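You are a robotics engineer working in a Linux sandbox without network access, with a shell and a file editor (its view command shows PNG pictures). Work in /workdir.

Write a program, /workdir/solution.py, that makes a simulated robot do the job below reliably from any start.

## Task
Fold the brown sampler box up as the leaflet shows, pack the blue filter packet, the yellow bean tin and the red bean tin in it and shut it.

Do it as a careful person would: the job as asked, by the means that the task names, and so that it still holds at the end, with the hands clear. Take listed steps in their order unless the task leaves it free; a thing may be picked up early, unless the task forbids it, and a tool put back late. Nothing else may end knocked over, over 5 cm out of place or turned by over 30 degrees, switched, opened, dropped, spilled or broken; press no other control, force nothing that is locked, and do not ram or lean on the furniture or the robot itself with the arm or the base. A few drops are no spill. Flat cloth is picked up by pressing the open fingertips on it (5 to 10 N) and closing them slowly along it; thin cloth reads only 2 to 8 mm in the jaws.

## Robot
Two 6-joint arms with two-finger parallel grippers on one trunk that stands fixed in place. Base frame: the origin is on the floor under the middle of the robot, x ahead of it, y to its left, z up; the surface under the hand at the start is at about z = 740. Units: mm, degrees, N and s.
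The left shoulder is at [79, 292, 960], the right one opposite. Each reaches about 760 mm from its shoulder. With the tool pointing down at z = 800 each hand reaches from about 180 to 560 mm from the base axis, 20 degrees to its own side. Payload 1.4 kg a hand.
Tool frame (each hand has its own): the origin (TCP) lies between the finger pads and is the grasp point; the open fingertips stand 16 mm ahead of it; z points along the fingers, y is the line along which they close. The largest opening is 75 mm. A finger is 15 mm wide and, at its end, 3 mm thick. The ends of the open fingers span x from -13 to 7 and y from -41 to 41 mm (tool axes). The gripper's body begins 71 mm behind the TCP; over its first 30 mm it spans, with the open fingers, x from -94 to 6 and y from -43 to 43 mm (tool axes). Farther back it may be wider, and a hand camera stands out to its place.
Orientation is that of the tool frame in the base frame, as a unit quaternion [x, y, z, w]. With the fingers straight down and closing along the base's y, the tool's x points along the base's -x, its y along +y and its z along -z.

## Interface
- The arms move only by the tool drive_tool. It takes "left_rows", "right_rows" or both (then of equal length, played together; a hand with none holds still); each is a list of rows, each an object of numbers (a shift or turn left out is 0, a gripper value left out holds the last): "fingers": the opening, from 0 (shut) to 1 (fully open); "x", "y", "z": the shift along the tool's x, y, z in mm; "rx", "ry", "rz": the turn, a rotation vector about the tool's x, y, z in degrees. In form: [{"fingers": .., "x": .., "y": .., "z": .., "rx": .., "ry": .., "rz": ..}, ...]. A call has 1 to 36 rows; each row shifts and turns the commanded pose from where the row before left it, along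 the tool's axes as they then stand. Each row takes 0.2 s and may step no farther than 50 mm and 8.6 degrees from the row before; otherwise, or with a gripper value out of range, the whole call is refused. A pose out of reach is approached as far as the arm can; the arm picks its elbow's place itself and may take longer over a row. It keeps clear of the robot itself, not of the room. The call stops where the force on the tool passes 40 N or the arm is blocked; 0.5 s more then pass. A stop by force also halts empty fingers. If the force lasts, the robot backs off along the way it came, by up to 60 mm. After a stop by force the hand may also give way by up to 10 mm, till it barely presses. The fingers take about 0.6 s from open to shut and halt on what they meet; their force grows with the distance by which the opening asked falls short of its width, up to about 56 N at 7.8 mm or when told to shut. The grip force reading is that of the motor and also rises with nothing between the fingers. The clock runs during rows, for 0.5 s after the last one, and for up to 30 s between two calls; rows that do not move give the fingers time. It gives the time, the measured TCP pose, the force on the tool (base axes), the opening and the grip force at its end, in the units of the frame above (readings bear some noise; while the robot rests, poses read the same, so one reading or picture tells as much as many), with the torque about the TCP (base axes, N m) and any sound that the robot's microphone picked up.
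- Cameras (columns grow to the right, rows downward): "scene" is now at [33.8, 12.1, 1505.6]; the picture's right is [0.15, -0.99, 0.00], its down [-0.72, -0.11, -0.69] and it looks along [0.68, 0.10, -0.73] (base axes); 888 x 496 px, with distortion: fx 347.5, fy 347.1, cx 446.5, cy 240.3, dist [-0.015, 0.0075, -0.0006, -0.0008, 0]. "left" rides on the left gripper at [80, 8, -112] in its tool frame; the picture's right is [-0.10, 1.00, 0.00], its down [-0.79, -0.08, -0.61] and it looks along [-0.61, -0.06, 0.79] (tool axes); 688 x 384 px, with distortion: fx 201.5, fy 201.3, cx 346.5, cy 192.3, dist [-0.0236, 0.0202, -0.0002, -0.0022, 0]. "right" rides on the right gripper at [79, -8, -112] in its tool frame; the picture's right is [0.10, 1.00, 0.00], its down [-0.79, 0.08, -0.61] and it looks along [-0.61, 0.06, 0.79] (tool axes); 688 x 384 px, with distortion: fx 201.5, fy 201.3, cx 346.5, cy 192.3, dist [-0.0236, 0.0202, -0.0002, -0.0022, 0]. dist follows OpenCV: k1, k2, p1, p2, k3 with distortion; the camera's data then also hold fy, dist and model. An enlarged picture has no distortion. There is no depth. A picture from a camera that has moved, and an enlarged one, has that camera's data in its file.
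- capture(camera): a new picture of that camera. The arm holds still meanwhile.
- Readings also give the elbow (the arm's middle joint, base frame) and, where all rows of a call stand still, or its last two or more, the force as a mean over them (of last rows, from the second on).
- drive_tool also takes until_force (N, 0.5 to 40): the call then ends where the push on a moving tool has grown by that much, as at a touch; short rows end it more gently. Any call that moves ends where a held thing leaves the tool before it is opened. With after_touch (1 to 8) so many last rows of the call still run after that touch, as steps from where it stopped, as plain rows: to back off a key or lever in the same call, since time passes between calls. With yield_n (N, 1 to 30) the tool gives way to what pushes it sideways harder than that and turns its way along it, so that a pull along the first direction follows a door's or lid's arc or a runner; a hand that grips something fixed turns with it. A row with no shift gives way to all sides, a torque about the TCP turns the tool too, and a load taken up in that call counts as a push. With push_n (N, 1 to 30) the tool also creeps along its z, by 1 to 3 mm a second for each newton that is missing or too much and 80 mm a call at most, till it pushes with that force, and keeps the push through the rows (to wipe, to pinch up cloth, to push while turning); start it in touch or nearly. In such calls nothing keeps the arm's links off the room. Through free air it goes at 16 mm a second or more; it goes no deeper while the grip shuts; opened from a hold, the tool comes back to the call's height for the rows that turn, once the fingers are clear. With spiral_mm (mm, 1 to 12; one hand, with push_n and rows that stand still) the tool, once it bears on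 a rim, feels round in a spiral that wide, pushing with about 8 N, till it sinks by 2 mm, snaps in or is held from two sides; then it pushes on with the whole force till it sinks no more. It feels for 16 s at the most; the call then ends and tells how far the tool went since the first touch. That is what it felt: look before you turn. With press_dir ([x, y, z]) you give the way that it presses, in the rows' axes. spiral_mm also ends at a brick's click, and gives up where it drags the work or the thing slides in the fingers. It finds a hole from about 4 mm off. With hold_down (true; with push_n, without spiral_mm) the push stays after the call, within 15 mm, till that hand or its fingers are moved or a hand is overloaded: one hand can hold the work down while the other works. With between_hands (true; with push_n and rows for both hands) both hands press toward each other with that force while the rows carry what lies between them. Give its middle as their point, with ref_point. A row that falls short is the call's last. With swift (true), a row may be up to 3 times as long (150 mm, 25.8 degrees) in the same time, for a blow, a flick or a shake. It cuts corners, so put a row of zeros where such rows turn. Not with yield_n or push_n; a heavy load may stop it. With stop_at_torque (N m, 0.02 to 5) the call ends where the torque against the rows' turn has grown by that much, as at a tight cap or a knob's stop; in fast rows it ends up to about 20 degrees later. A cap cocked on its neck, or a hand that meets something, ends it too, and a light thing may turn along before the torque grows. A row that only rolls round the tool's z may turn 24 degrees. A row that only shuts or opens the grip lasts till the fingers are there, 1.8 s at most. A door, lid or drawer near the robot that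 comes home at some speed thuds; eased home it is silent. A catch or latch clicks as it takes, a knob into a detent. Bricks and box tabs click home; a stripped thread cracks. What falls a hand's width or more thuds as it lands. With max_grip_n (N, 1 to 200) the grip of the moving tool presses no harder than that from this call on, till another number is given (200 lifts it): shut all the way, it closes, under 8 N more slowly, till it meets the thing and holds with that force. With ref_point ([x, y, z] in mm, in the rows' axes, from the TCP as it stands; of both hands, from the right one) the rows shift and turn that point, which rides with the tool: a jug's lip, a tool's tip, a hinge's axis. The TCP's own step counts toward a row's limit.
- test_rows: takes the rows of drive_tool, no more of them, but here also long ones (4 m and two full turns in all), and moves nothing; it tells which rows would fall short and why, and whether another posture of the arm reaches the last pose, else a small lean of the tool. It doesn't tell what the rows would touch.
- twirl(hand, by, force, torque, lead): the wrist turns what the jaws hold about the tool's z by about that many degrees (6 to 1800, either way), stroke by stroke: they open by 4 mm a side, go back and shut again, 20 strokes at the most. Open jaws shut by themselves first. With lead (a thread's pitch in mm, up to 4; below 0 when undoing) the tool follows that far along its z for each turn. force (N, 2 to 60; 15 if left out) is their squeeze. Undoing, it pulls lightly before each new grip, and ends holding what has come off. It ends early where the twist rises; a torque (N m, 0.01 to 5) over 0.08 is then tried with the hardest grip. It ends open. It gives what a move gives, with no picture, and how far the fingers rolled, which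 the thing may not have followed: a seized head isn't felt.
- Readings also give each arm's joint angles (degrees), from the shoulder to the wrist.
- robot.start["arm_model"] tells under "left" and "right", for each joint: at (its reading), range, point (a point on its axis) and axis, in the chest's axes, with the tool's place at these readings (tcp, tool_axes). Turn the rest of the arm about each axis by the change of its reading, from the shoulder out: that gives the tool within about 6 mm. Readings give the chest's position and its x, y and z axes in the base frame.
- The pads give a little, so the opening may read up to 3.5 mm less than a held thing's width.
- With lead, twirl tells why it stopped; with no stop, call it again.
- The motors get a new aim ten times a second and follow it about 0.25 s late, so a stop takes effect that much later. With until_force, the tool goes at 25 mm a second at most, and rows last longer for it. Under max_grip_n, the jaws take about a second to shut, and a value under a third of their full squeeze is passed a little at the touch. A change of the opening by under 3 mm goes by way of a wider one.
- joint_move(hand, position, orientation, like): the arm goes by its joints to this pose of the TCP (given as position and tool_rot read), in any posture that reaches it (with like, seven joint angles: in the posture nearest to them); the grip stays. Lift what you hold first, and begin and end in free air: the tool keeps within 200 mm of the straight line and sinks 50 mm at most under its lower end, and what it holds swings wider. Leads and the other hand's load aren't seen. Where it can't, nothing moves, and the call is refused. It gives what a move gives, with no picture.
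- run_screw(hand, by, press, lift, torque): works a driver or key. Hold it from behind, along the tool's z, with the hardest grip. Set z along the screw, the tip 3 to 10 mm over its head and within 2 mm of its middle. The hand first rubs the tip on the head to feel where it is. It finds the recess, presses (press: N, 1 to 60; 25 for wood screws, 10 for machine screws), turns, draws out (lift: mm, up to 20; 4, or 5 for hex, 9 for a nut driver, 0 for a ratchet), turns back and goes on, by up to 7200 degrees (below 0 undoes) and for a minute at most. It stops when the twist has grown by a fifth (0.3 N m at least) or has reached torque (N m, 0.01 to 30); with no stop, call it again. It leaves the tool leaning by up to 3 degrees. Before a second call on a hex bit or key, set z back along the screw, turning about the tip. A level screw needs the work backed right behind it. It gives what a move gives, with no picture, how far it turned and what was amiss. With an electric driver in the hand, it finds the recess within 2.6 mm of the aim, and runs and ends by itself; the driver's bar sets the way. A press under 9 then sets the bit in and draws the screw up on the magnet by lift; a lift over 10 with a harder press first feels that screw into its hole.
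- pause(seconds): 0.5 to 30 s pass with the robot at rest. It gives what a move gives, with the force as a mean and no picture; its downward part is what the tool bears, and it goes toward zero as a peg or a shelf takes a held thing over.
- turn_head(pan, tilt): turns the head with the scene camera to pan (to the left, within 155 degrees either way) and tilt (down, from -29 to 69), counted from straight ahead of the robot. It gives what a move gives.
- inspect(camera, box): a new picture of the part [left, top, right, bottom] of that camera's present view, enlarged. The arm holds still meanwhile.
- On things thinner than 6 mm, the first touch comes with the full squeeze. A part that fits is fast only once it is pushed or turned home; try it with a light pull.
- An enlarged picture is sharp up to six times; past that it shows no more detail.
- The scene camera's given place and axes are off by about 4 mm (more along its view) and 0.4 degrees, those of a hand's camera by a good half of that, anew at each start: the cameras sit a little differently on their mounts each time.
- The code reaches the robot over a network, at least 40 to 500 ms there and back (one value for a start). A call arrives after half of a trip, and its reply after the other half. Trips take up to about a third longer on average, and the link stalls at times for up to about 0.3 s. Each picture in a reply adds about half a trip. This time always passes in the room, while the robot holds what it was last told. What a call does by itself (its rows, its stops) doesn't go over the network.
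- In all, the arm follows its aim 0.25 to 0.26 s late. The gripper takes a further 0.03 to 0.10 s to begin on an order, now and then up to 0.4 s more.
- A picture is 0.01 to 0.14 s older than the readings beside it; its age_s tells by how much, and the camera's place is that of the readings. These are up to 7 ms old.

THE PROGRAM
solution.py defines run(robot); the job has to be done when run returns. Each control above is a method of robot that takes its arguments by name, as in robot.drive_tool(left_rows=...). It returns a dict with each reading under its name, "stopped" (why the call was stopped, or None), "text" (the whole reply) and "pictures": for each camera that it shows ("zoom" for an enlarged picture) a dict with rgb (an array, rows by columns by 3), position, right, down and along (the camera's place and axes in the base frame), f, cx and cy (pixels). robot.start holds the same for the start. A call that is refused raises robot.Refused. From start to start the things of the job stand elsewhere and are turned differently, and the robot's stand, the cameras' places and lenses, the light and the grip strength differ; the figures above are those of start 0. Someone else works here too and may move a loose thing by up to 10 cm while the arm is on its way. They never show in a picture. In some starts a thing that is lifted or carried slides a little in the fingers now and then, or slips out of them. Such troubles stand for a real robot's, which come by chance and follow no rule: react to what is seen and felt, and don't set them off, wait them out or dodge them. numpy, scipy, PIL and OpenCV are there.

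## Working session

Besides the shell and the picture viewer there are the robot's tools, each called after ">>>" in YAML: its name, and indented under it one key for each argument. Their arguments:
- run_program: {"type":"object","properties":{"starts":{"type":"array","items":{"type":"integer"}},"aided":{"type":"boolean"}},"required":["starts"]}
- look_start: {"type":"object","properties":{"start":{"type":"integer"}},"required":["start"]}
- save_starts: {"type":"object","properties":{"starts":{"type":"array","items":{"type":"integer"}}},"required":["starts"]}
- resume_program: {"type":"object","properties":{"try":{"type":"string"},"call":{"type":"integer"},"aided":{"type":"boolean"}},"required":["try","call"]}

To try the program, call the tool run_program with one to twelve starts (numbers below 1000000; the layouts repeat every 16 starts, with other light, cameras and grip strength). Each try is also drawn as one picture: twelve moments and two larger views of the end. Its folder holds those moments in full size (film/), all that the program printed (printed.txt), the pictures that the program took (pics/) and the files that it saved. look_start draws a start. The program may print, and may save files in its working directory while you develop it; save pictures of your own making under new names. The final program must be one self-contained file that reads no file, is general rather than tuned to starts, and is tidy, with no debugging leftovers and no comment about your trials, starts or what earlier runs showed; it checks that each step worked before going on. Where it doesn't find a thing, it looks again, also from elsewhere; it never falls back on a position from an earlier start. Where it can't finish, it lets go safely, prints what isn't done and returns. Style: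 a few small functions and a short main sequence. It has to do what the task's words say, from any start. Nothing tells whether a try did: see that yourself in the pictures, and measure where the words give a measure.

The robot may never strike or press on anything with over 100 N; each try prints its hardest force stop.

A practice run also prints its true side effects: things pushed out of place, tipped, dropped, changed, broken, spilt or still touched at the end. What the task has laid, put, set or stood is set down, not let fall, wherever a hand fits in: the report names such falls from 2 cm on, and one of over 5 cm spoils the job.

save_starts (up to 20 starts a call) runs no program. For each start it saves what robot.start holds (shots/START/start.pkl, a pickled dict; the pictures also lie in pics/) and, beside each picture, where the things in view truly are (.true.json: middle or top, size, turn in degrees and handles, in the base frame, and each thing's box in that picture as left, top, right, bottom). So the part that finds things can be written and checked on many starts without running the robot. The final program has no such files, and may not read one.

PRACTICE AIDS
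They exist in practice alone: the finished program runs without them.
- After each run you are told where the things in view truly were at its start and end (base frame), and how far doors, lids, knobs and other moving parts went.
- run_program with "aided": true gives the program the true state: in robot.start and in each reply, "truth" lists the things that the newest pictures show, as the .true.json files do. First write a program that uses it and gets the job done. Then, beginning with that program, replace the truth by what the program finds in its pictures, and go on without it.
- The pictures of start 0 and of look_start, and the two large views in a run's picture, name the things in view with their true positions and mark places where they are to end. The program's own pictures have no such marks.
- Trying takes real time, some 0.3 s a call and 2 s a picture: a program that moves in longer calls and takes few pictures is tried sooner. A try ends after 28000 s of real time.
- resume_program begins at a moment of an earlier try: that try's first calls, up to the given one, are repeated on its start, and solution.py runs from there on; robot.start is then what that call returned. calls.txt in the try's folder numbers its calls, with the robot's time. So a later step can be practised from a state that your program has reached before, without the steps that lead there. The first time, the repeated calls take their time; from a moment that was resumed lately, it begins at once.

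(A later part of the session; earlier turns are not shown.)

```bash
cd /workdir && sed -n 420,900p solution.py
```

```text
    def across(parent, y, *half):
        return panel(parent, 0, y, 90 * np.sign(y), [*half, *[(-a, b) for a, b in half[::-1]]])

    panels = {"floor": across(None, 0, (86.5, 91.5), (86.5, -91.5)),
              "front wall": across("floor", 91.5, (87.6, 144.5), (87.6, 91.5)),
              "wall top": across("front wall", 144.5, (83.5, 151.5), (83.5, 144.5)),
              "inner wall": across("wall top", 151.5, (81, 201.8), (83.5, 151.5)),
              "back wall": across("floor", -91.5, (86.5, -91.5), (86.5, -144.6)),
              "lid": across("back wall", -144.6, (82.7, -144.6), (82.7, -316.5)),
              "lid flap": across("lid", -316.5, (77, -316.5), (65.5, -360.6))}
    wall = np.array([(86.5, 88.2), (139.4, 88.2), (139.4, -88.2), (86.5, -88.2)])
    ear = np.array([(89.8, 147.3), (128, 147.3), (137.7, 127.5), (137.7, 88.2), (89.8, 88.2)])
    wing = np.array([(82, -150.6), (91, -152.3), (99.7, -158), (108.7, -168), (117.7, -182), (126.7, -199.6),
                     (126.7, -292), (82, -309.3)])
    tab = np.array([(31.5, 204.6), (63, 204.6), (64.7, 201.8), (30, 201.8)])
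    for side, s in (("near", -1), ("far", 1)):
        panels[side + " wall"] = panel("floor", 86.5 * s, 0, 90 - 90 * s, wall * [s, 1])
        panels[side + " front ear"] = panel(side + " wall", 0, 88.2, 90, ear * [s, 1])
        panels[side + " back ear"] = panel(side + " wall", 0, -88.2, -90, ear * [s, -1])
        panels[side + " wing"] = panel("lid", 82 * s, 0, 90 - 90 * s, wing * [s, 1])
        panels[side + " tab"] = panel("inner wall", 0, 201.4, 90, tab * [s, 1])
    return panels


PANELS = cut_panels()
FLAT = dict.fromkeys(PANELS, 0.0)
GOODS = ("blue filter packet", "yellow bean tin", "red bean tin")


@lru_cache(1000)
def bent(name, angle):
    """What bending its crease does to a panel; the bend takes up a little of the card."""
    crease = PANELS[name].crease
    return crease @ pose_of(ry(-angle), ry(-angle) @ [-abs(angle) / 60, 0, 0]) @ inv(crease)


def panel_poses(box, angles):
    """What takes each panel from the flat blank to its place in the folded box."""
    poses = {None: box}
    for name, panel in PANELS.items():
        poses[name] = poses[panel.parent] @ bent(name, angles[name])
    return np.array([poses[name] for name in PANELS])


def cut_rim():
    """Short pieces of the rims of all panels, running anticlockwise round each face.

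    Each has its panel's number, that of the panel whose crease it lies on (or 0), its face, and its two ends.
    """
    outlines, pieces = [panel.outline.astype("f4") for panel in PANELS.values()], []
    for number, outline in enumerate(outlines):
        outline = outline[::int(np.sign(cv2.contourArea(outline, True)))]
        for a, b in zip(outline, np.roll(outline, -1, axis=0)):
            points = np.linspace(a, b, round(1.5 * norm(b - a) ** 0.5) + 1)
            outward = (b - a)[::-1] * [1, -1] / norm(b - a)
            for p, q in zip(points, points[1:]):
                beside = tuple((p + q) / 2 + 1.5 * outward)
                joint = max([max(number, other) for other, polygon in enumerate(outlines)
                             if cv2.pointPolygonTest(polygon, beside, False) > 0], default=0)
                pieces += [(number, joint, 1, [(*p, CARD, 1), (*q, CARD, 1)]),
                           (number, joint, -1, [(*q, 0, 1), (*p, 0, 1)])]
    return np.array(pieces, dtype=[("panel", int), ("joint", int), ("face", int), ("ends", float, (2, 4))])


def placed(poses, rim):
    return rim["ends"] @ poses[:, :3].transpose(0, 2, 1)[rim["panel"]]


RIM = cut_rim()
OUTLINES = np.array([np.c_[np.pad(outline, ((0, 8 - len(outline)), (0, 0)), "edge"), [CARD / 2] * 8]
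                     for _, _, outline in PANELS.values()])


def panel_corners(poses):
    return OUTLINES @ poses[:, :3, :3].transpose(0, 2, 1) + poses[:, None, :3, 3]


def hidden(poses, points):
    """Which points lie behind a panel, as seen from the origin."""
    corners, normals = panel_corners(poses), poses[:, :3, 2]
    sides = np.cross(corners, np.roll(corners, -1, axis=1))
    sides *= np.sign((sides.sum(1) * corners[:, 0]).sum(1))[:, None, None]
    depths = (normals * corners[:, 0]).sum(1)[:, None]
    behind = (normals @ points.T - depths) * np.sign(depths) > 0.3
    return (behind & (sides @ points.T >= 0).all(1)).any(0)


def visible_rim(box, angles):
    """The pieces of rim that show from the origin, and for each the side on which its panel ends, or 0."""
    poses = panel_poses(box, angles)
    rim = RIM[(RIM["joint"] == 0) | (np.array([angles[name] for name in PANELS])[RIM["joint"]] * RIM["face"] < -30)]
    ends, faces = placed(poses, rim), poses[rim["panel"], :3, 2] * rim["face"][:, None]
    points, cuts = ends.mean(1), np.cross(ends[:, 1] - ends[:, 0], faces)
    shown = (points[:, 2] > 30 + norm(points[:, :2], axis=1) / 2.5) & ~hidden(poses, points)
    return rim[shown], (np.sign((cuts * points).sum(1)) - np.sign((faces * points).sum(1)))[shown] / 2


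# ---------------------------------------------------------------- pictures

def camera_pose(picture):
    u, _, v = np.linalg.svd(np.column_stack([picture["right"], picture["down"], picture["along"]]))
    return pose_of(u @ v, picture["position"])


def project(picture, points):
    """The pixels of points that are given in the camera's frame."""
    x, y = np.moveaxis(points[..., :2] / np.maximum(points[..., 2:], 1), -1, 0)
    if "dist" in picture:
        (k1, k2, p1, p2, k3), r2 = picture["dist"], np.minimum(x * x + y * y, 9)
        radial = 1 + r2 * (k1 + r2 * (k2 + r2 * k3))
        x, y = x * radial + 2 * p1 * x * y + p2 * (r2 + 2 * x * x), y * radial + p1 * (r2 + 2 * y * y) + 2 * p2 * x * y
    return np.stack([x * picture["f"] + picture["cx"], y * picture.get("fy", picture["f"]) + picture["cy"]], -1)


def sample(image, pixels):
    columns, rows = (np.atleast_2d(pixels[..., axis]).astype("f4") for axis in (0, 1))
    return cv2.remap(image, columns, rows, cv2.INTER_LINEAR)


def filled(shape, polygons):
    image = np.zeros(shape, "f4")
    for polygon in np.round(polygons[np.isfinite(polygons[:, 0, 0])] * 8).astype("i4"):
        cv2.fillConvexPoly(image, polygon, 1, shift=3)
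    return image


class Sight:
    """A picture, prepared for comparing it with the box and the goods. Panels whose angle is NaN are left out.

    Its tone tells how much more orange than the card a pixel is: wood has about 0.5, grey -0.5 and blue -1.
    Its hue is about 0 for the first two of these, above for red and below for yellow.
    """

    def __init__(self, picture, camera, card_tone):
        self.picture, self.eye, self.from_base = picture, camera[:3, 3], inv(camera)
        smooth = cv2.GaussianBlur(picture["rgb"].astype("f4"), (0, 0), 0.8)
        red, green, blue = np.moveaxis(np.log(smooth + 8), 2, 0)
        self.tone, self.hue = red - blue - float(card_tone), 0.55 * red + 0.45 * blue - green
        self.light = np.log(smooth.mean(2) + 20)
        self.known = 1 - cv2.dilate(cv2.erode((self.tone < -0.28).astype("f4"), np.ones((3, 3))), np.ones((9, 9)))
        wood = np.clip((self.tone - 0.1) / 0.3, 0, 1)
        self.card = (1 - 2 * wood) * self.known
        inland = 1 - cv2.dilate(wood, np.ones((3, 3)))
        self.slopes = np.dstack([*(cv2.GaussianBlur(slope, (0, 0), 0.7) / 0.1 for slope in np.gradient(wood)),
                                 *(slope * inland / 0.03 for slope in np.gradient(self.light))])
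        self.support = 0

    def from_above(self, image, xs, ys, z=TABLE):
        """An image of the picture's size, redrawn on a level grid."""
        grid = np.stack(np.meshgrid(xs, ys, [z], indexing="ij"), -1)[:, :, 0]
        return sample(image, project(self.picture, apply(self.from_base, grid)))

    def tone_of_blank(self, box):
        """The tone where the flat blank lies; its darker places may be hidden by the robot."""
        points = apply(self.from_base @ box, [(x, y, CARD) for x in range(-70, 71, 10) for y in range(-300, 180, 10)])
        tone, light = (sample(image, project(self.picture, points)) for image in (self.tone, self.light))
        return np.median(tone[light >= np.percentile(light, 97) - 0.3])

    def search(self, image, polygons, pose, reach, turns, pitch=3, contrast=1):
        """How well, and in which pose near this one, a shape's silhouette best covers the image's bright parts.

        With contrast 1 only the step across the silhouette's rim counts, with 0 only its area.
        """
        def silhouette(turned):
            rays = apply(turned, polygons) - self.eye
            return (self.eye + rays * (z - self.eye[2]) / rays[..., 2:] - pose[:3, 3])[..., 1::-1] / pitch

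        z, poses = pose[2, 3] + np.nanmin(polygons[..., 2]), [pose @ pose_of(rz(turn), 0) for turn in turns]
        half, steps = int(np.nanmax(np.abs([silhouette(turned) for turned in poses]))) + 15 // pitch, reach // pitch
        span = pitch * np.arange(-half - steps, half + steps + 1)
        view, matches = self.from_above(image, pose[0, 3] + span, pose[1, 3] + span, z), []
        for turned in poses:
            shape = filled((2 * half + 1,) * 2, silhouette(turned) + half)
            pattern = shape - contrast * cv2.blur(shape, (27 // pitch,) * 2)
            _, best, _, at = cv2.minMaxLoc(cv2.matchTemplate(view, pattern, cv2.TM_CCORR))
            shift = pitch * np.r_[at[1] - steps, at[0] - steps, 0]
            matches.append((best / np.vdot(shape, pattern), shifted(turned, shift)))
        return max(matches, key=lambda match: match[0])

    def find_box(self, box, angles, reach, turns):
        return self.search(self.card, panel_corners(panel_poses(np.eye(4), angles)), box, reach, turns)

    def find_tin(self, name, place, reach):
        """Search for the pale label in a tin's coloured lid; from close by, its size tells how far off it is."""
        colour = np.clip((self.hue - np.median(self.hue)) * (3 if "red" in name else -4), 0, 1) * (self.tone > 0)
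        _, place = self.search(-colour, LABEL, place, reach, [0])
        ray = apply(place, LABEL[0].mean(0)) - self.eye
        return max((self.search(-colour, LABEL, shifted(place, ray * rise / ray[2]), 6, [0], 1)
                    for rise in (range(-6, 4) if norm(ray) < 250 else [0])), key=lambda match: match[0])

    def find_packet(self, walls, place, reach):
        """Search for the packet's blue body, which these walls may hide in part."""
        in_sight = 1 - filled(self.tone.shape, project(self.picture, apply(self.from_base, walls)))
        blue = np.clip((-0.55 - self.tone) / 0.3, 0, 1) - np.clip((self.tone + 0.2) / 0.3, 0, 1) * in_sight
        for reach, turns, pitch in ((reach, range(-90, 90, 6), 3), (15, range(-9, 10, 3), 1), (4, range(-2, 3), 1)):
            match, place = self.search(blue, PACKET, place, reach, turns, pitch, 0)
        return match, place

    def pixels(self, box, angles, rim):
        return project(self.picture, placed(panel_poses(self.from_base @ box, angles), rim))

    def edges(self, box, angles, offsets, mask, inner=0.5):
        """The visible rim, its pixels and normals, and how much of an edge lies at each offset from it.

        Where a panel's cut side shows, the rim between that side and its face counts `inner` times.
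        """
        rim, sides = visible_rim(self.from_base @ box, angles)
        ends = self.pixels(box, angles, rim)
        normals = (ends[:, 1] - ends[:, 0])[:, ::-1] * [-1, 1]
        normals /= norm(normals, axis=1)[:, None] + 1e-9
        points = ends.mean(1)[:, None] + offsets[:, None] * normals[:, None]
        wood, light = np.einsum("pokc,pc->kpo", sample(self.slopes, points).reshape(*points.shape, 2), normals[:, ::-1])
        steep = np.maximum(wood * sides[:, None], 0) + abs(light)
        weights = sample(mask, ends.mean(1)).T * np.where(sides, 1, inner)[:, None]
        return rim, points, normals, (steep / (steep + 1) - 0.25) * weights

    def unexplained(self, box, angles):
        """Where the picture shows neither the robot nor a rim of the box's known panels."""
        ends = self.pixels(box, angles, visible_rim(self.from_base @ box, angles)[0])
        return cv2.polylines(self.known.copy(), ends.round().astype("i4"), False, 0, 3)

    def score(self, box, angles, mask, inner):
        """How well the box's rims lie on edges of the picture, and its silhouette on card."""
        corners = project(self.picture, panel_corners(panel_poses(self.from_base @ box, angles)))
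        return (self.edges(box, angles, np.array([-0.7, 0, 0.7]), mask, inner)[3].max(1).sum()
                + 0.015 * np.vdot(self.card, filled(self.card.shape, corners)))

    def snap(self, state, spreads, reaches):
        """The state, a function of some values with these spreads, whose rims lie best on the nearest edges."""
        def misses(values):
            return ((self.pixels(*state(values), rim).mean(1) - targets) * normals).sum(1)

        values, stiffness = np.zeros(len(spreads)), np.diag(1.0 / np.square(spreads))
        for reach in reaches:
            offsets = np.arange(-reach, reach + 0.1, 0.25 if reach < 5 else 1)
            rim, points, normals, strength = self.edges(*state(values), offsets, self.known)
            targets, weights = points[np.arange(len(rim)), strength.argmax(1)], np.maximum(strength.max(1), 0)
            miss, change = misses(values), 0 * values
            slopes = np.column_stack([(misses(values + step) - miss) / 0.01 for step in 0.01 * np.eye(len(values))])
            for width in max(0.5, reach / 6) * np.array([6, 3, 2, 1, 1, 1]):
                weighted = slopes.T * weights / (1 + ((miss + slopes @ change) / width) ** 2)
                change = -np.linalg.solve(weighted @ slopes + stiffness, weighted @ miss + stiffness @ values)
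            values = values + change
        self.support = ((abs(miss) < 1) & (weights > 0.1)).sum() / max(100, sample(self.known, targets).sum())
        return state(values)


# ---------------------------------------------------------------- reading the box's state

def varied(box, angles, names):
    """The box's state as a function of its shift and turn on the table and of changes of the named angles."""
    return lambda values: (box @ pose_of(rz(values[2]), [*values[:2], 0]),
                           angles | {name: angles[name] + change for name, change in zip(names, values[3:])})


def climb(score, angles, names, steps):
    """The nearby angles with the best score, sought along each named one with ever shorter steps."""
    best = score(angles)
    for step, name, sign in product(steps, names, (1, -1)):
        while (worth := score(moved := angles | {name: angles[name] + sign * step})) > best:
            angles, best = moved, worth
    return angles


def guesses(name):
    """Angles that a panel and those which move with it may have after it was worked on."""
    if name == "front wall":
        return [{name: a, "wall top": 0.45 * b, "inner wall": 0.55 * b}
                for a in range(0, 91, 6) for b in range(20, 181, 20)]
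    if name == "inner wall":
        return [{"wall top": 0.2 * a, name: 0.8 * a} for a in range(0, 45, 2)]
    if name == "lid":
        return [{"back wall": a, name: b} for a in range(0, 91, 10) for b in range(0, 91, 10)]
    return [{name: a} for a in np.arange(-60 if "ear" in name else 0, 110, 2)]


def unknown(names):
    """The angles that are not known once the named panels have been worked on."""
    return {key: np.nan for name in names for key in guesses(name)[0]}


def track(sight, box, last, names, reach, turn):
    """How well the box shows, its pose and its angles, given its likely state and the panels to read, parents first."""
    angles, loose = last | unknown(names), list(unknown(names))
    match, box = sight.find_box(box, angles, reach, np.arange(-turn, turn + 1, 1.5))
    box, _ = sight.snap(varied(box, angles, []), [10, 10, 3], (6, 4, 2.5))
    for name in names:
        def score(state):
            inner = 0 if name in ("far wall", "far wing") else 0.5  # their two rims may lie on the same edge
            return sight.score(box, state, mask, inner) - 0.15 * min(25, abs(state[name] - last[name]))

        mask, choices = sight.unexplained(box, angles), guesses(name)
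        angles = max((angles | guess for guess in choices), key=score)
        if len(choices[0]) > 1:
            angles = climb(score, angles, choices[0], (5, 5, 2.5, 2.5, 1))
    box, angles = sight.snap(varied(box, angles, loose), [3, 3, 1] + [3] * len(loose), (2.5, 1.5))
    return min(match, sight.support), box, angles


# ---------------------------------------------------------------- calibrating the arms on the blank

ERROR_SPREAD = np.array([1, 1.5, 1.5, 3, 2, 2, 20, 20, 15, 2.3, 2.3, 2.3, 0.25, 0.25, 0.25])


def hand_camera(arm, picture, error=None):
    """Where a hand's camera really was."""
    error = arm.error if error is None else error
    return arm.true_pose(camera_pose(picture) @ inv(arm.mount), error=error) @ twist(error[9:]) @ arm.mount


def viewpoints(arm, middle, far):
    """Varied poses in free air over the table, short of `far`."""
    chance = np.random.default_rng(1)
    for _ in range(5000):
        point = middle + [-50, 10 + 60 * arm.side, 120] + chance.uniform(-1, 1, 3) * [80, 100, 50]
        heading = np.degrees(np.arctan2(*(point - arm.base)[1::-1]))
        pitch, swing, roll = chance.uniform([-40, -45, -100], [10, 45, 100])
        pose = pose_of(rz(heading) @ ry(pitch) @ rx(swing) @ ry(180) @ rz(roll), point)
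        if arm.room(pose) > 10 and apply(pose, [WRIST, CAMERA])[:, 0].max() < far and apart(pose, arm.sent)[1] < 110:
            yield pose


def calibrate(arm, pictures, box):
    """Fit the arm's errors to its camera's pictures of the flat blank; gives the card's tone there, or None."""
    def misses(error):
        return np.r_[np.ravel([untwist(arm.mount @ inv(camera) @ hand_camera(arm, picture, error) @ inv(arm.mount))
                               * [1, 1, 1, 5, 5, 5] / 0.8 for picture, camera in views]), error / ERROR_SPREAD]

    for reach in (60, 21, 6):
        tone = np.median([Sight(picture, hand_camera(arm, picture), 0).tone_of_blank(box) for picture in pictures])
        views = []
        for picture in pictures:
            sight = Sight(picture, hand_camera(arm, picture), tone)
            _, found = sight.find_box(box, FLAT, reach, np.arange(-4, 5) * reach / 24)
            found, _ = sight.snap(lambda values: (found @ twist(values), FLAT), [30, 30, 30, 5, 5, 5],
                                  np.geomspace(reach / 4 + 3, 2, 5))
            if sight.support > 0.5:
                views.append((picture, box @ inv(sight.from_base @ found)))
        arm.error = least_squares(misses, arm.error, loss="soft_l1", f_scale=2, max_nfev=12).x
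    shifts = norm(misses(arm.error)[:-15].reshape(-1, 6)[:, :3], axis=1)
    return tone if (shifts < 5).sum() >= 6 else None


# ---------------------------------------------------------------- what is known of the scene

HEAD_TURNS = ((0, 62), (20, 56), (-20, 56), (0, 69), (40, 62))


class Scene:
    """Where the box and the goods are and how far the box is folded, going by the cameras."""

    def __init__(self, bot):
        self.bot, self.head, self.wide = bot, None, None
        self.lens, self.card_tones = np.eye(4), {"scene": 0}  # the head camera's error; each camera's tone of card
        self.box, self.angles, self.goods = None, dict(FLAT), {}
        self.touched = []  # the panels that may have moved since the last look
        bot.go(**REST, step=40)
        self.search("the blank", self.find_blank)
        self.near, self.far, left = self.free_table(self.wide_view())
        self.home = on_table(max(self.near + 112, min(385, self.far - 160)), -95)
        self.second_home = on_table(max(self.near + 120, self.home[0, 3]), 35)
        self.row = min(275, left - 45)
        for hand in SIDE:
            self.learn_arm(hand)
        self.find_goods()

    def bend(self, name):
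        return self.angles[name] + (self.angles["wall top"] if name == "inner wall" else 0)

    def in_box(self, point):
        return abs(apply(inv(self.box), [*point[:2], TABLE])[:2]).max() < 68

    def turn_head(self, turn):
        if turn != self.head:
            self.bot.call("turn_head", pan=float(turn[0]), tilt=float(turn[1]))
            self.head, self.wide = turn, None

    def head_sight(self, picture):
        return Sight(picture, camera_pose(picture) @ self.lens, self.card_tones["scene"])

    def wide_view(self):
        self.wide = self.bot.call("capture", camera="scene")["pictures"]["scene"]
        return self.head_sight(self.wide)

    def close_view(self):
        """The part of the head camera's view that holds the box, enlarged."""
        wide = self.wide or self.wide_view().picture
        middle = apply(inv(camera_pose(wide)) @ self.box, [0, -70, 20])
        size = np.array([760, 425]) / norm(middle) * wide["f"]
        corner = np.clip(project(wide, middle) - size / 2, 0, wide["rgb"].shape[1::-1] - size)
        reply = self.bot.call("inspect", camera="scene", box=np.r_[corner, corner + size].astype(int).tolist())
        return self.head_sight(reply["pictures"]["zoom"])

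    def search(self, what, find):
        """Turn the head from one view to the next till `find` succeeds in it."""
        for turn in HEAD_TURNS:
            self.turn_head(turn)
            if find(self.wide_view()):
                return self.turn_head(HEAD_TURNS[0])
        raise GiveUp(f"finding {what}")

    def find_blank(self, sight):
        """Find the flat blank, and learn from it the card's tone and the head camera's true height and tilt."""
        tones = sight.from_above(sight.tone, np.arange(330, 520, 5), np.arange(-600, 280, 5))
        self.card_tones["scene"] += np.percentile(tones, 80) - 0.5
        sight = self.head_sight(sight.picture)
        match, self.box = sight.find_box(on_table(430, -130), FLAT, 330, range(0, 360, 4))
        if match < 0.6:
            return False
        self.card_tones["scene"] += sight.tone_of_blank(self.box)
        sight = self.close_view()
        _, found = sight.find_box(self.box, FLAT, 15, range(-4, 5))
        found, _ = sight.snap(lambda values: (found @ twist(values), FLAT), [20, 20, 8, 0.3, 0.3, 3], (8, 5, 3, 2))
        if sight.support < 0.4:
            return False
        self.box = on_table(*found[:2, 3], yaw_of(found))
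        self.lens = self.lens @ sight.from_base @ self.box @ inv(sight.from_base @ found)
        return True

    @staticmethod
    def free_table(sight):
        """The table's near edge, the foot of the leaflet and the table's left edge."""
        xs, ys = np.arange(160, 800, 3), np.arange(-600, 640, 3)
        light, tone = sight.from_above(sight.light, xs, ys), sight.from_above(sight.tone, xs, ys)
        rows = np.percentile(light[:, ys < 280], 30, axis=1)
        near = xs[(xs < 370) & (rows < np.median(rows[(xs > 370) & (xs < 480)]) - 0.2)].max(initial=xs[0])
        pale = cv2.erode(((tone < -0.2) & (light > np.median(light))).astype("u1"), np.ones((3, 3)))
        far = xs[(xs > 430) & (pale[:, (ys > -500) & (ys < 50)].sum(1) > 20)].min(initial=xs[-1])
        columns = np.median(tone[(xs > near + 20) & (xs < near + 250)], axis=0)
        left = ys[(ys > 250) & (columns < np.median(columns[(ys > 150) & (ys < 280)]) - 0.2)].min(initial=ys[-1])
        return near, far, left

    def learn_arm(self, hand):
        """Find out how far an arm is from where its motors read, by looking at the blank from many sides."""
        def picture_from(pose):
            with suppress(Trouble):
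                self.bot.go(**{hand: aim(pose, width=0)}, step=40)
            return self.bot.call("capture", camera=hand)["pictures"][hand]

        arm = self.bot.arms[hand]
        poses = viewpoints(arm, (self.box[:3, 3] + self.home[:3, 3]) / 2, self.far - 110)
        for _ in range(3):
            self.card_tones[hand] = calibrate(arm, [picture_from(pose) for pose in islice(poses, 12)], self.box)
            self.bot.go(**{hand: REST[hand]}, step=40)
            if self.locate() < 5 and self.card_tones[hand] is not None:
                return
        raise GiveUp(f"calibrating the {hand} arm")

    def expect(self, angles):
        """Note that these panels are being worked on, and the angles that they should come to."""
        self.angles, self.touched = self.angles | angles, list(angles)

    def locate(self):
        """Follow the box while the hands are at it; gives how far it has moved, as far as that shows."""
        last = self.box
        quality, box, _ = track(self.close_view(), last, self.angles | unknown(self.touched), [], 120, 6)
        if quality > 0.35:
            self.box = box
        return apart(last, self.box)[0]

    def read_box(self, reach=30, turn=6):
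        """Read the box's pose and the angles of the touched panels; tells whether the box showed."""
        quality, box, angles = track(self.close_view(), self.box, self.angles, self.touched, reach, turn)
        if quality > 0.33:
            self.box, self.angles, self.touched = box, angles, []
        return quality > 0.33

    def find_box(self, sight):
        turns = range(-60, 61, 4)
        self.box = sight.find_box(self.box, self.angles | unknown(self.touched), 240, turns)[1]
        return self.read_box()

    def look(self):
        """Take the free hands out of the way, and see what has become of the box."""
        for hand in ("right", "left"):
            if not self.bot.arms[hand].holding:
                self.bot.park(hand)
        if not self.read_box():
            self.bot.back_off()
            self.search("the box", self.find_box)
```

```bash
cd /workdir && python3 - <<'E'
from PIL import Image, ImageDraw
import glob
fs=sorted(glob.glob('runs/059_*/film.png'))
W=Image.new('RGB',(4*480,3*400))
for i,f in enumerate(fs):
    im=Image.open(f).convert('RGB')
    c=im.crop((240,740,400,873)).resize((480,400),Image.LANCZOS)
    ImageDraw.Draw(c).text((5,5),f.split('/')[1],fill='white')
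    W.paste(c,((i%4)*480,(i//4)*400))
W.save('tmp/end059.png')
E
ls runs | tail -50 | tr '\n' ' '; echo; for d in runs/058_* runs/056_*; do echo "== $d"; tail -3 $d/printed.txt | cut -c1-400; done | head -70
```

```text
055_start53 055_start54 055_start56 055_start57 055_start58 055_start59 055_start60 056_start61 056_start62 056_start63 056_start64 056_start65 056_start66 056_start67 056_start68 056_start69 056_start70 056_start75 056_start91 057_start100 057_start101 057_start102 057_start104 057_start105 057_start106 057_start107 057_start108 057_start96 057_start97 057_start98 057_start99 058_start109 058_start110 058_start111 058_start112 058_start116 058_start120 058_start124 059_start125 059_start126 059_start127 059_start128 059_start129 059_start130 059_start131 059_start132 059_start133 059_start134 059_start136 059_start137 
== runs/058_start109
== runs/058_start110
== runs/058_start111
== runs/058_start112
== runs/058_start116
== runs/058_start120
== runs/058_start124
== runs/056_start61
== runs/056_start62
== runs/056_start63
== runs/056_start64
== runs/056_start65
== runs/056_start66
Not done: shutting the lid
== runs/056_start67
== runs/056_start68
== runs/056_start69
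== runs/056_start70
== runs/056_start75
== runs/056_start91
```

View /workdir/tmp/end059.png

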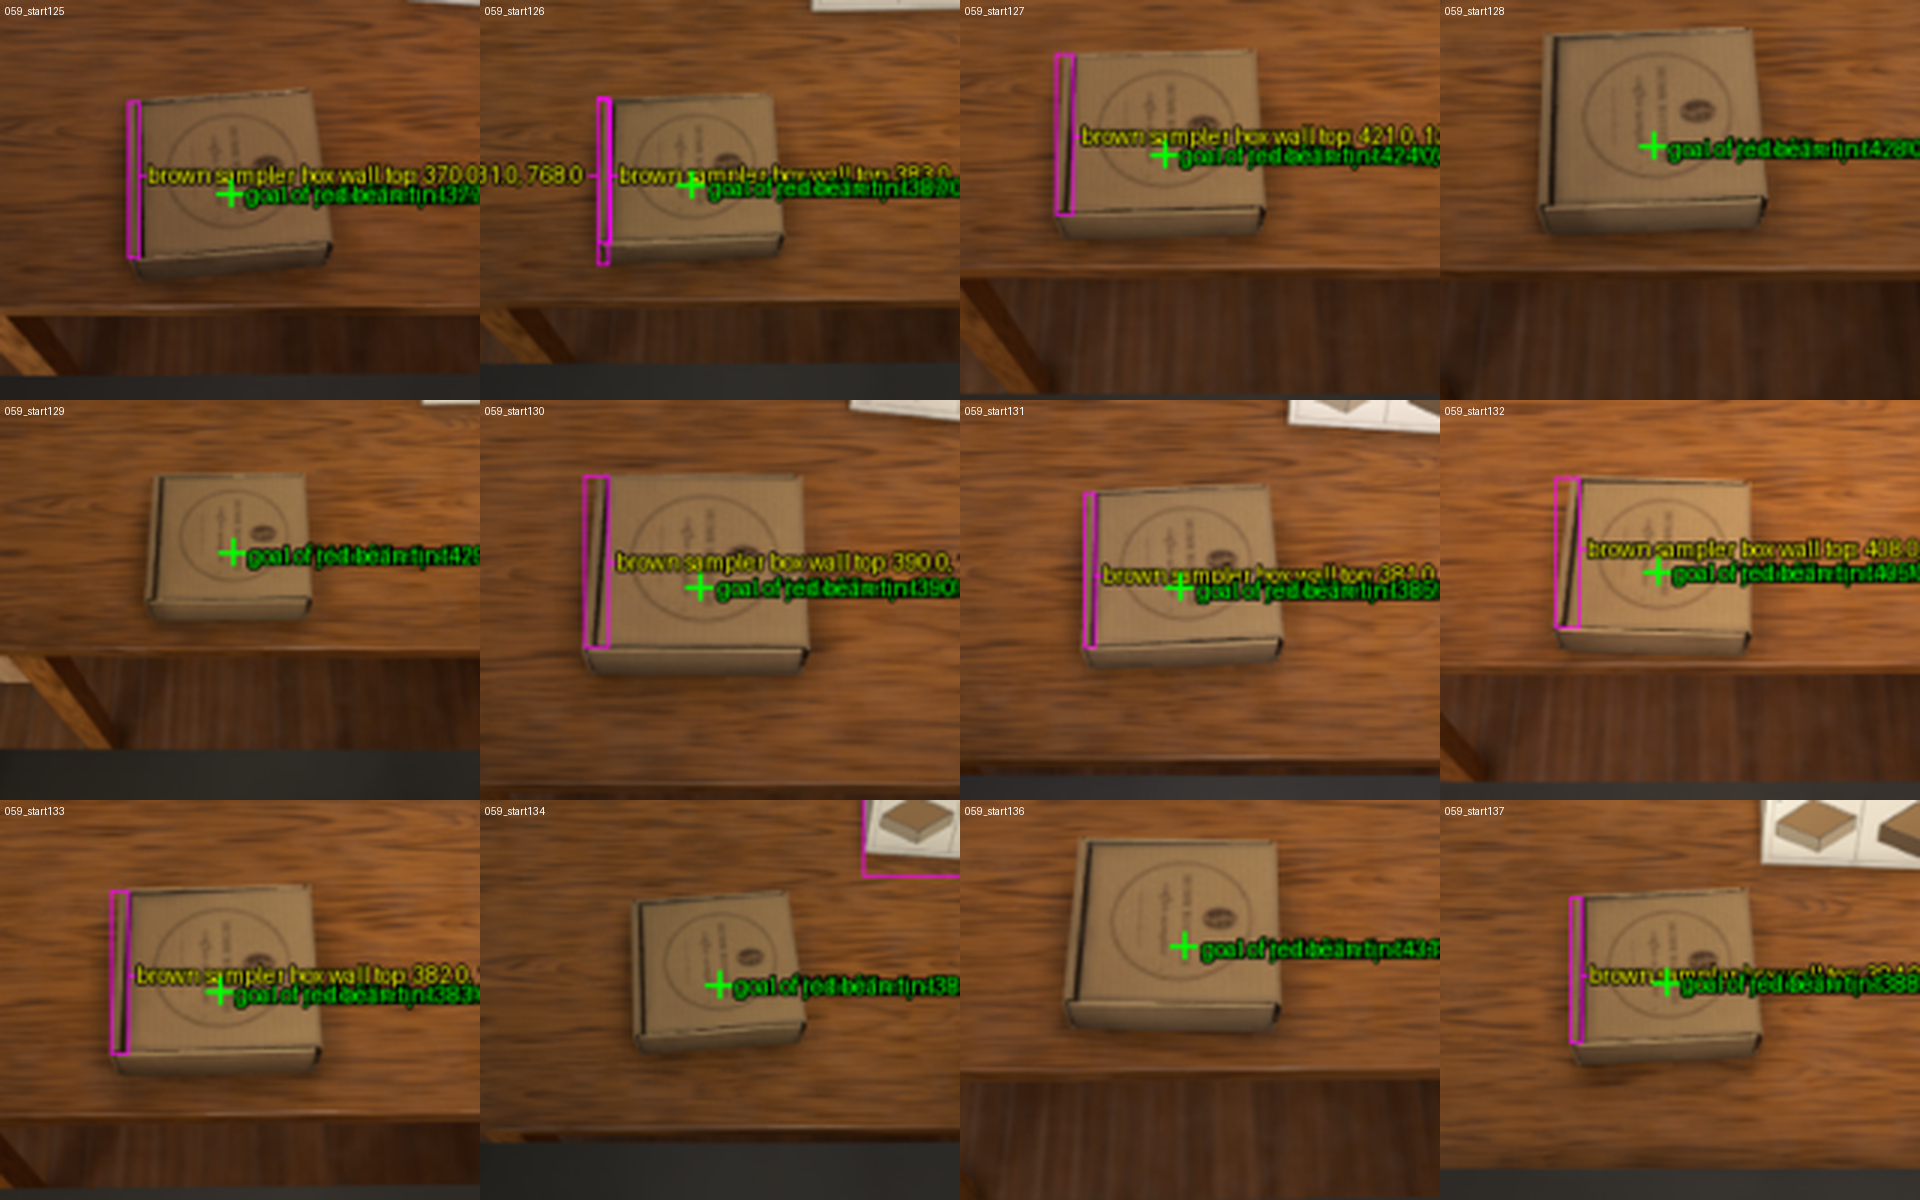

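```bash
cd /workdir && sed -n 900,1330p solution.py
```

```text
            self.search("the box", self.find_box)

    def look_again(self):
        """Search afresh for the box and for the goods that are not yet in it."""
        self.search("the box", self.find_box)
        if not all(map(self.in_box, self.goods.values())):
            self.find_goods()

    def find_good(self, sight, name, place, reach):
        if "tin" in name:
            match, place = sight.find_tin(name, place, reach)
        else:
            panels = panel_corners(panel_poses(self.box, self.angles))
            match, place = sight.find_packet(panels[panels[..., 2].max(1) > TABLE + 20], place, reach)
        if match > 0.15:
            self.goods[name] = np.r_[place[:2, 3], yaw_of(place)]
        return match > 0.15

    def find_goods(self):
        def find(sight):
            missing[:] = [name for name in missing if not self.find_good(sight, name, on_table(480, 200), 330)]
            return not missing

        missing = list(GOODS)
        self.search("the goods", find)

    def look_at_good(self, name):
        """See where a good is with the left hand's camera, which is over it."""
        picture = self.bot.call("capture", camera="left")["pictures"]["left"]
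        sight = Sight(picture, raised(hand_camera(self.bot.arms["left"], picture), 3), self.card_tones["left"])
        place = raised(on_table(*self.goods[name][:2]), CARD * self.in_box(self.goods[name]))
        if not self.find_good(sight, name, place, 90):
            raise Trouble(f"the {name} is not under the hand")


# ---------------------------------------------------------------- holding and carrying the box

DOWN = (0, 0, -1)
Flap = namedtuple("Flap", "x y heading length")  # a place on a crease, the way and the length of the panel beyond it
FLAPS = {"near wall": Flap(-86.5, -55, 180, 53), "far wall": Flap(86.5, -60, 0, 53),
         "near wing": Flap(-82, -265, 180, 44.7), "far wing": Flap(82, -268, 0, 44.7),
         "lid flap": Flap(-20, -316.5, -90, 44.1), "inner wall": Flap(-45, 148, 90, 56.2)}


def crease(box, flap):
    """A frame on a crease: x along the flat panel, away from the crease, and z up."""
    return box @ pose_of(rz(flap.heading), [flap.x, flap.y, 0])


def along(distance, angle):
    """The point (x, z) of a panel at this distance from its crease when it is bent up by the angle."""
    return np.array([distance * cos(angle), distance * sin(angle) + CARD / 2])


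def astride(frame, facing, point, roll=0, offset=0, depth=0, lean=0):
    """A tool pose that closes across a crease, its camera to the side `facing` and rolled about the crease.

    The middle of the fingertips lies `offset` inside of the point (x, z) and `depth` beyond it.
    """
    out, z = np.array([cos(roll), 0, sin(roll)]), np.array([sin(roll), 0, -cos(roll)])
    return frame @ tool([point[0], 0, point[1]] - offset * out + depth * z, z, [0, facing, 0], lean)


def hover(bot, scene, hand, pose, height):
    """Go to above a pose, and make sure that the box has not been moved meanwhile."""
    bot.let_go(hand)
    bot.travel(hand, pose, height)
    if scene.locate() > 12:
        raise Trouble("the box has moved")


def press_on(bot, scene, hand, pose, press, corner=TIP):
    """Keep the box still by pressing the shut fingertips on it; gives how much higher than thought they met it."""
    behind = shifted(raised(pose, 6), -85 * pose[:3, 2])
    bot.let_go(hand)
    bot.travel(hand, shifted(behind, [-20, 50 * SIDE[hand], 0]), pose[2, 3] - TABLE + 80)
    bot.go(**{hand: [0, behind, raised(pose, 6)]}, grip=FULL_GRIP)
    offset = bot.land(hand, pose)
    bot.go(**{hand: aim(raised(pose, offset), (0, 0, -press), corner)})
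    bot.arms[hand].holding = "press"
    return offset


def hold(bot, scene, hand, spot, tilt):
    """Press on a spot of the flat card, leaning away from the other hand."""
    side, corner = SIDE[hand], (7, 0, 16)
    if bot.arms[hand].holding != spot:
        press_on(bot, scene, hand, scene.box @ tool(spot, [0, -side * sin(tilt), -cos(tilt)], [0, side, 0], at=corner),
                 20, corner)
        bot.arms[hand].holding = spot


def hold_front(bot, scene):
    """Keep the box still by clamping its finished front wall in the left hand."""
    def pose():
        return astride(crease(scene.box, Flap(35, 91.5, 90, 53)), 1, (-3.5, 20), lean=-15)

    if bot.arms["left"].holding == "clamp":
        return
    hover(bot, scene, "left", pose(), 90)
    bot.go(left=[35, raised(pose(), 50), pose(), 0], grip=FULL_GRIP)
    if not 5 < bot.width("left") < 13:
        raise Trouble("the front wall is not in the fingers")
    bot.go(left=aim(pose(), (0, 0, -19)))
    bot.arms["left"].holding = "clamp"


def slide(bot, scene, hand, place):
    """Take the box, which is clamped in the hand, to another place on the table."""
    grip, (far, angle) = inv(scene.box) @ bot.goal(hand), apart(scene.box, place)
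    bot.go(**{hand: [box @ grip for box in between(scene.box, place, int(max(far / 15, angle / 3)) + 1)]}, step=40)
    scene.box = place


def stands_at(scene, place):
    far, angle = apart(scene.box, place)
    return far < 20 and angle < 6


def move_over(bot, scene):
    """Slide the tray to its second place, where the left hand can reach the lid."""
    bot.park("right")
    hold_front(bot, scene)
    bot.go(left=raised(bot.goal("left"), 2))
    slide(bot, scene, "left", scene.second_home)
    bot.go(left=[raised(bot.goal("left"), -2), 35, 35, raised(bot.goal("left"), 75)])
    bot.arms["left"].holding = None
    scene.look()


def has_strayed(bot, scene):
    """Whether the tray has left its second place by much, or so that its far wing is hard to pinch."""
    far, angle = apart(scene.box, scene.second_home)
    _, _, room = stance(bot.arms["right"], crease(scene.box, FLAPS["far wing"]))
    return far > 45 or angle > 12 or (room < 5 and scene.bend("far wing") < 25)


def in_place(action):
    """The action, after sliding the tray back if it has strayed."""
    def act(bot, scene, *arguments):
        if has_strayed(bot, scene):
            move_over(bot, scene)
        action(bot, scene, *arguments)

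    return act


# ---------------------------------------------------------------- walls, wings and flap

def best_facing(arm, poses):
    """The side for the camera that leaves most room for the poses which `poses(facing)` gives."""
    return max((1, -1), key=lambda facing: min(arm.room(arm.within_reach(pose)) for pose in poses(facing)))


def stance(arm, frame):
    """The side for the camera and the least lean with which the arm can pinch at a crease, and the room it has."""
    def poses(facing, lean=0):
        return [astride(frame, facing, (u, 0), roll, lean=lean) for u, roll in ((25, 0), (10, 35))]

    facing = best_facing(arm, poses)
    rooms = {lean: min(map(arm.room, poses(facing, lean))) for lean in (0, -8, -16, -24)}
    lean = next((lean for lean in rooms if rooms[lean] > 0), 0)
    return facing, lean, rooms[lean]


def rolling(flap, edge, width, most):
    """Rolls of a hand that has nipped a panel's edge at this width, each with the opening that keeps the edge."""
    inside, rise, rolls = edge[0] - width - 2, max(0, edge[1] - 2.5), []
    for roll in np.linspace(0, most, int(np.ceil(most / 8)) + 1)[1:]:
        pad = np.array([inside - rise * sin(roll), CARD / 2 + rise * cos(roll)])
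        ahead = pad @ [cos(roll), sin(roll)]
        rolls.append((roll, np.sqrt(max(0, ahead ** 2 - pad @ pad + flap.length ** 2)) - ahead))
    return rolls


def pinch(bot, scene, name, flap, tilts):
    """Start a flat panel on its way up: nip its edge against a finger pressed on the card, and roll the hand."""
    def at(point, roll, offset):
        return astride(crease(scene.box, flap), facing, point, roll, offset, lean=lean)

    hand, press, angle = "left" if name == "inner wall" else "right", (0, 0, -20), scene.bend(name)
    edge, most = along(flap.length, angle), 30 if angle < 3 else 35
    facing, lean, _ = stance(bot.arms[hand], crease(scene.box, flap))
    start = partial(at, (edge[0] + 7, 0), -2.2 + next(tilts) * (angle < 3), 37.5)
    bot.park(OTHER[hand])
    hover(bot, scene, hand, start(), 70)
    scene.expect({name: scene.angles[name] + 8})
    bot.go(**{hand: [aim(raised(start(), edge[1] + 25), width=75), raised(start(), 7)]}, grip=FULL_GRIP)
    bot.go(**{hand: aim(raised(start(), bot.land(hand, start())), press)})
    bot.go(**{hand: flap.length - 8}, grip=12)
    finger = np.array([0, -facing * (bot.width(hand) / 2 + 2), 16])
    pivot = apply(inv(crease(scene.box, flap)) @ bot.pose(hand), finger)[[0, 2]]
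    rolls = rolling(flap, edge, bot.width(hand), most)
    bot.go(**{hand: [aim(at(pivot, roll, -gap / 2 - 1), press, finger) for roll, gap in rolls]}, grip=12, turn=8.4)
    away = [aim(at(pivot, most, -rolls[-1][1] / 2), (0, 0, -6), finger, bot.width(hand) + 5),
            aim(at(pivot + [-4, 8], most, -39), width=75), at(pivot + [-4, 14], 15, -39), at(pivot + [0, 70], 0, -25)]
    bot.go(**{hand: away}, grip=FULL_GRIP)
    scene.look()
    if "far" in name:  # it looks much the same from 20 to 45 degrees
        scene.angles[name] = min(scene.angles[name], 20 if angle < 3 else max(29, angle))


def loosen(bot, scene, name, flap, angle=23):
    """Pinch a panel till it stands at this angle; one that is hardly higher at the outset has slipped from a clamp."""
    tilts, aims = cycle((0, 0, -1, 1, -2, 0, -1, 2)), iter([angle + 10])
    repeat(bot, scene, f"lifting the {name}", lambda: scene.bend(name) > next(aims, angle),
           pinch, name, flap, tilts, tries=16)


def clamp(bot, scene, name, flap, facing):
    """Take a loosened panel by its edge and turn it upright."""
    hand, angle = "right", scene.bend(name)

    def gap(a):
        return (depth * sin(90 - tilt - a) + CARD) / cos(90 - tilt - a)

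    def pose(a, deep):
        return astride(crease(scene.box, flap), facing, along(flap.length, a), -tilt, gap(a) / 2, deep)

    for tilt in np.minimum(np.clip(70 - angle, -20, 15), (15, 10, 5)):
        depth = min(24, (along(flap.length, angle)[1] - 4) / cos(tilt))
        if bot.arms[hand].room(pose(angle, depth)) > 0:
            break
    bot.park("left")
    hover(bot, scene, hand, pose(angle, depth), 80)
    scene.expect({name: angle + 10})
    bot.go(right=[aim(pose(angle, -8), width=abs(gap(angle)) + 24), pose(angle, depth)], grip=FULL_GRIP)
    bot.go(right=0, grip=25)
    upright = astride(crease(scene.box, flap), facing, along(flap.length, 90) + [0, 3], depth=depth)
    bot.go(right=[raised(pose(a, depth), 2) for a in np.linspace(angle, 90 - tilt, 4)[1:]] + [upright], step=8)
    bot.go(right=0, grip=FULL_GRIP)
    if bot.width(hand) < 1.2:
        raise Trouble(f"the {name} is not in the fingers")
    slip = bot.pose(hand)[2, 3] - upright[2, 3] - 1
    if slip > 0:
        bot.go(right=raised(upright, 1.3 * slip))


def bring_home(bot, scene):
    """Take the blank by a side wall to where both hands can work on it; the wall nudges it as it springs back."""
    arm, name = bot.arms["right"], "near wall" if scene.box[0, 3] > 350 else "far wall"
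    place = shifted(scene.home, [18 * np.sign(FLAPS[name].x), 0, 0])

    def room(flap, facing):
        _, lean, pinching = stance(arm, crease(scene.box, flap))
        return min(min(pinching, 12) + lean / 2, arm.room(astride(crease(scene.box, flap), facing, (35, 10), -15)),
                   arm.room(astride(crease(place, flap), facing, (0, 30))))

    flap, facing = max(((FLAPS[name]._replace(y=y), facing) for y in (-55, -25, 25, 55) for facing in (1, -1)),
                       key=lambda choice: min(room(*choice), 12))
    loosen(bot, scene, name, flap)
    clamp(bot, scene, name, flap, facing)
    slide(bot, scene, "right", place)
    bot.go(right=[raised(bot.goal("right"), -3), 45, 45, raised(bot.goal("right"), 60)])
    scene.box = scene.home
    scene.expect({name: 47})
    scene.look()


def overbend(bot, scene, flap, facing, spot, most, press, dwell):
    """Bend the clamped panel far past upright and keep it there for a while, so that it springs back to upright."""
    frame, opening = crease(scene.box, flap), 28
    reach, finger = flap.length - 15, (0, -facing * opening / 2, 16)

    def push(angle, inward=0, down=0):
        face = along(reach, angle) + CARD / 2 * np.array([sin(angle), -cos(angle)])
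        return aim(astride(frame, facing, face, 0, opening / 2), frame[:3, :3] @ [-inward, 0, -down], finger)

    hold(bot, scene, "left", spot, 35)
    bot.go(right=aim(astride(frame, facing, along(reach, 90)), width=opening), grip=FULL_GRIP)
    bot.go(right=[push(110, 5, 1), push(130, 4.5, 3), push(148, 4, 5), push(most, press / 3.5, press)], step=8)
    if dwell:
        bot.call("pause", seconds=dwell)
    bot.go(right=[push(angle) for angle in np.linspace(most, 100, 4)[1:]]
           + [astride(frame, facing, along(reach + rise, 90)) for rise in (0, 60)], step=20)
    bot.let_go("left")
    scene.look()


def fold_wall(bot, scene, name, spot, most, press):
    """Fold a side wall up; its ears splay as they meet the card below."""
    loosen(bot, scene, name, FLAPS[name])
    clamp(bot, scene, name, FLAPS[name], 1)
    slide(bot, scene, "right", shifted(scene.home, [-8 * (name == "near wall"), 0, 0]))
    bot.go(right=raised(bot.goal("right"), -3))
    scene.expect({name: 90, name.replace("wall", "front ear"): -20, name.replace("wall", "back ear"): -20})
    scene.locate()
    overbend(bot, scene, FLAPS[name], 1, spot, most, press, press)


@in_place
def fold_flap(bot, scene, name, facing, spot, most, dwell):
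    """Fold a wing or the flap of the lid up; a second fold is milder, since it adds to the first."""
    most -= 10 * (scene.bend(name) > 75)
    loosen(bot, scene, name, FLAPS[name])
    clamp(bot, scene, name, FLAPS[name], facing)
    bot.go(right=raised(bot.goal("right"), -3))
    scene.locate()
    scene.expect({name: most - 80})
    overbend(bot, scene, FLAPS[name], facing, spot, most, 6, dwell)


# ---------------------------------------------------------------- ears and front wall

# The hand, the signs of the ear's corner, whether its camera is toward the ear's tip, the least and the most
# that it turns with the ear, and its lean.
Ear = namedtuple("Ear", "hand sx sy facing least most lean")
EARS = {"far front ear": Ear("left", 1, 1, 1, -10, 120, -12), "near front ear": Ear("left", -1, 1, -1, 28, 105, 0),
        "near back ear": Ear("right", -1, -1, -1, 10, 105, -15), "far back ear": Ear("right", 1, -1, 1, -10, 120, 0)}


def at_ear(scene, ear, angle, width=None, z=25, force=0, radius=50):
    """A waypoint with the fingers astride an ear that is bent inward by the angle."""
    def way(angle):
        return np.array([-ear.sx * sin(angle), ear.sy * cos(angle), 0])

    pose = tool([ear.sx * 86.5, ear.sy * 88.2, z] + radius * way(angle), DOWN,
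                ear.facing * way(np.clip(angle - 5, ear.least, ear.most)), ear.lean)
    return aim(scene.box @ pose, scene.box[:3, :3] @ way(angle + 90) * force, width=width)


def turn_ear(bot, scene, name):
    """Swing an ear far inward between the open fingers. Drawing a front ear down rights its side wall."""
    ear, start = EARS[name], scene.bend(name)
    hand, wall, splayed = ear.hand, "far wall" if ear.sx > 0 else "near wall", start < ear.least - 50
    at = partial(at_ear, scene, ear._replace(facing=1, least=-10, most=20, lean=0) if splayed else ear)
    if hand == "left":
        hold(bot, scene, "right", (0, -50, 3), 38)
    else:
        hold_front(bot, scene)
    hover(bot, scene, hand, at(start).pose, 95)
    scene.expect({wall: scene.angles[wall], name: 10 if splayed else 88})
    bot.go(**{hand: [38, at(start, None, 75), at(start)]}, step=20, grip=FULL_GRIP)
    if splayed:
        bot.go(**{hand: [at(-10), at(15), at(40, 24), at(60), at(35, 38), at(20), at(20, None, 95)]}, step=20)
        return scene.look()
    swing = [at(angle, width, force=1.5)
             for angle, width in ((15, None), (35, None), (55, 20), (75, 12), (95, 12), (115, None)) if angle > start]
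    swing += ([at(132, 17, 28, 2, 55), at(147, None, 32, 2.3, 62)] if ear.sx > 0 else
              [at(132, 16, 25, 2.5, 51), at(152, None, 25, 3, 52)])
    bot.go(**{hand: swing}, step=12)
    bot.call("pause", seconds=12)
    bot.go(**{hand: [at(130, None, 28, 0, 54), at(110, None, 32, 0, 48), at(93, None, 36, 0, 45)]}, step=20)
    if "front" in name:
        bot.go(**{hand: 0}, grip=8)
        bot.go(**{hand: at(93, None, 18, 0, 45)}, step=6)
    bot.go(**{hand: [20, 20, at(93, None, 95)]}, grip=FULL_GRIP)
    scene.look()


FRONT = Flap(0, 91.5, 90, 53)


def jaws(frame, point, tilt, width, finger, force=(0, 0)):
    """A waypoint of the left hand at the front wall, with its outer (1) or inner (-1) fingertip at the point."""
    return aim(astride(frame, 1, point, -tilt, finger * width / 2, lean=-15), frame[:3, :3] @ [force[0], 0, force[1]],
               width=width)


def over_front(scene, offset, tilt):
    """The front wall's crease, corrected for a hand with this tilt by the height at which it felt the table."""
    return raised(crease(scene.box, FRONT), 0.35 * offset - 2.6 * min(1, tilt / 35))


def under_front(frame, radius, angle, width):
    """A waypoint with the back of the upper fingertip against the outer face of the rising front."""
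    return aim(astride(frame, 1, along(radius, angle), -50, -width / 2 - 3, lean=-15), width=width)


def on_inner_wall(scene, offset, *stations):
    """A way for the inner fingertip on the inner wall, while the outer one backs the upright front wall.

    Each station gives the bends of wall top and inner wall, the fingertip's distance from the crease between
    them, the hand's tilt, the outer finger's gap, and the force outward and upward.
    """
    def toward(angle):
        return np.array([-sin(angle), cos(angle)])

    way = []
    for top, inner, distance, tilt, gap, *force in np.vstack([np.linspace(a, b, 4)[1:]
                                                              for a, b in zip(stations, stations[1:])]):
        point = [gap, 54.4] + 7 * toward(top) + distance * toward(top + inner) + CARD / 2 * toward(top + inner - 90)
        width = max(19, (gap + CARD / 2 - point[0]) / cos(tilt))
        way.append(jaws(over_front(scene, offset, tilt), point, tilt, 3.4 * round(width / 3.4), -1, force))
    return way


def raise_front(bot, scene, offset):
    """Get under the loosened inner wall and raise the front wall with it."""
    under, angle = partial(under_front, raised(crease(scene.box, FRONT), offset)), scene.bend("inner wall")
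    radius = 53.5 + 53.4 * cos(angle) - (53.4 * sin(angle) - 8) / 1.5
    bot.go(left=[under(120, 3.3, 0), under(radius + 2, 4, 0), under(radius + 1, 12, 0), under(radius, 22, 0),
                 under(radius, 34, 0)], step=8)
    if bot.miss("left") > 10:
        raise Trouble("the fingers did not get under the inner wall")
    bot.go(left=[under(radius, 48, 0), *(under(radius, a, 20.4) for a in (62, 76, 88)),
                 under(radius - 1, 72, 20.4), under(radius - 4, 58, 20.4)], step=12)


def start_top(bot, scene, offset):
    """Push the front wall upright by the root of the inner wall, and start the wall top over."""
    bot.go(left=[under_front(over_front(scene, offset, 50), 69, angle, 20.4) for angle in (52, 66, 80, 94)], step=12)
    bot.go(left=on_inner_wall(scene, offset, (8, 20, 8, 48, 0.5, -2.2, -2), (30, 26, 8, 48, 0.5, -8, -7.5),
                              (55, 28, 8, 48, 1, -5, -12)), step=4)


def bend_top(bot, scene, offset):
    """Bend the wall top over the ears, then walk the inner fingertip down the inner wall."""
    level = (90, 32, 8, 48, 1, 0, -12)
    bot.go(left=on_inner_wall(scene, offset, (55, 28, 8, 48, 1, -5, -12), level), step=4)
    if bot.miss("left") > 4.5:  # the fingertip sticks on the crease
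        return catch_inner_wall(bot, scene, offset, 60, 20)
    bot.go(left=on_inner_wall(scene, offset, level, (92, 30, 18, 26, 2, -4, -5), (92, 40, 30, 12, 2, -3, -2.5),
                              (92, 46, 43, 0, 2, 0, -1.3)), step=5)


def raise_front_again(bot, scene, offset):
    """Push a front wall that has sprung back upright again, by its outer face."""
    frame, start = over_front(scene, offset, 40), min(scene.angles["front wall"], 60) - 14
    way = [jaws(frame, along(52, angle), 40, 26, 1, (-2 * (angle > start), 0)) for angle in np.linspace(start, 86, 5)]
    bot.go(left=[raised(way[0].pose, 20), *way, jaws(frame, (3, 55), 40, 26, 1, (-2, 0))], step=8)
    if bot.miss("left") > 10:
        raise Trouble("the front wall does not rise")


def catch_inner_wall(bot, scene, offset, top, inner):
    """Set the inner fingertip on the inner wall afresh, and walk it down; the two creases stand at these angles."""
    first = (top, inner, 11, 44, 1.5, -1, 0)
    bot.go(left=on_inner_wall(scene, offset, first, first, (78, max(inner + 10, 45), 25, 20, 2, -3, -3),
                              (85, max(inner + 5, 55), 43, 0, 2, 0, -1.3)), step=5)
```

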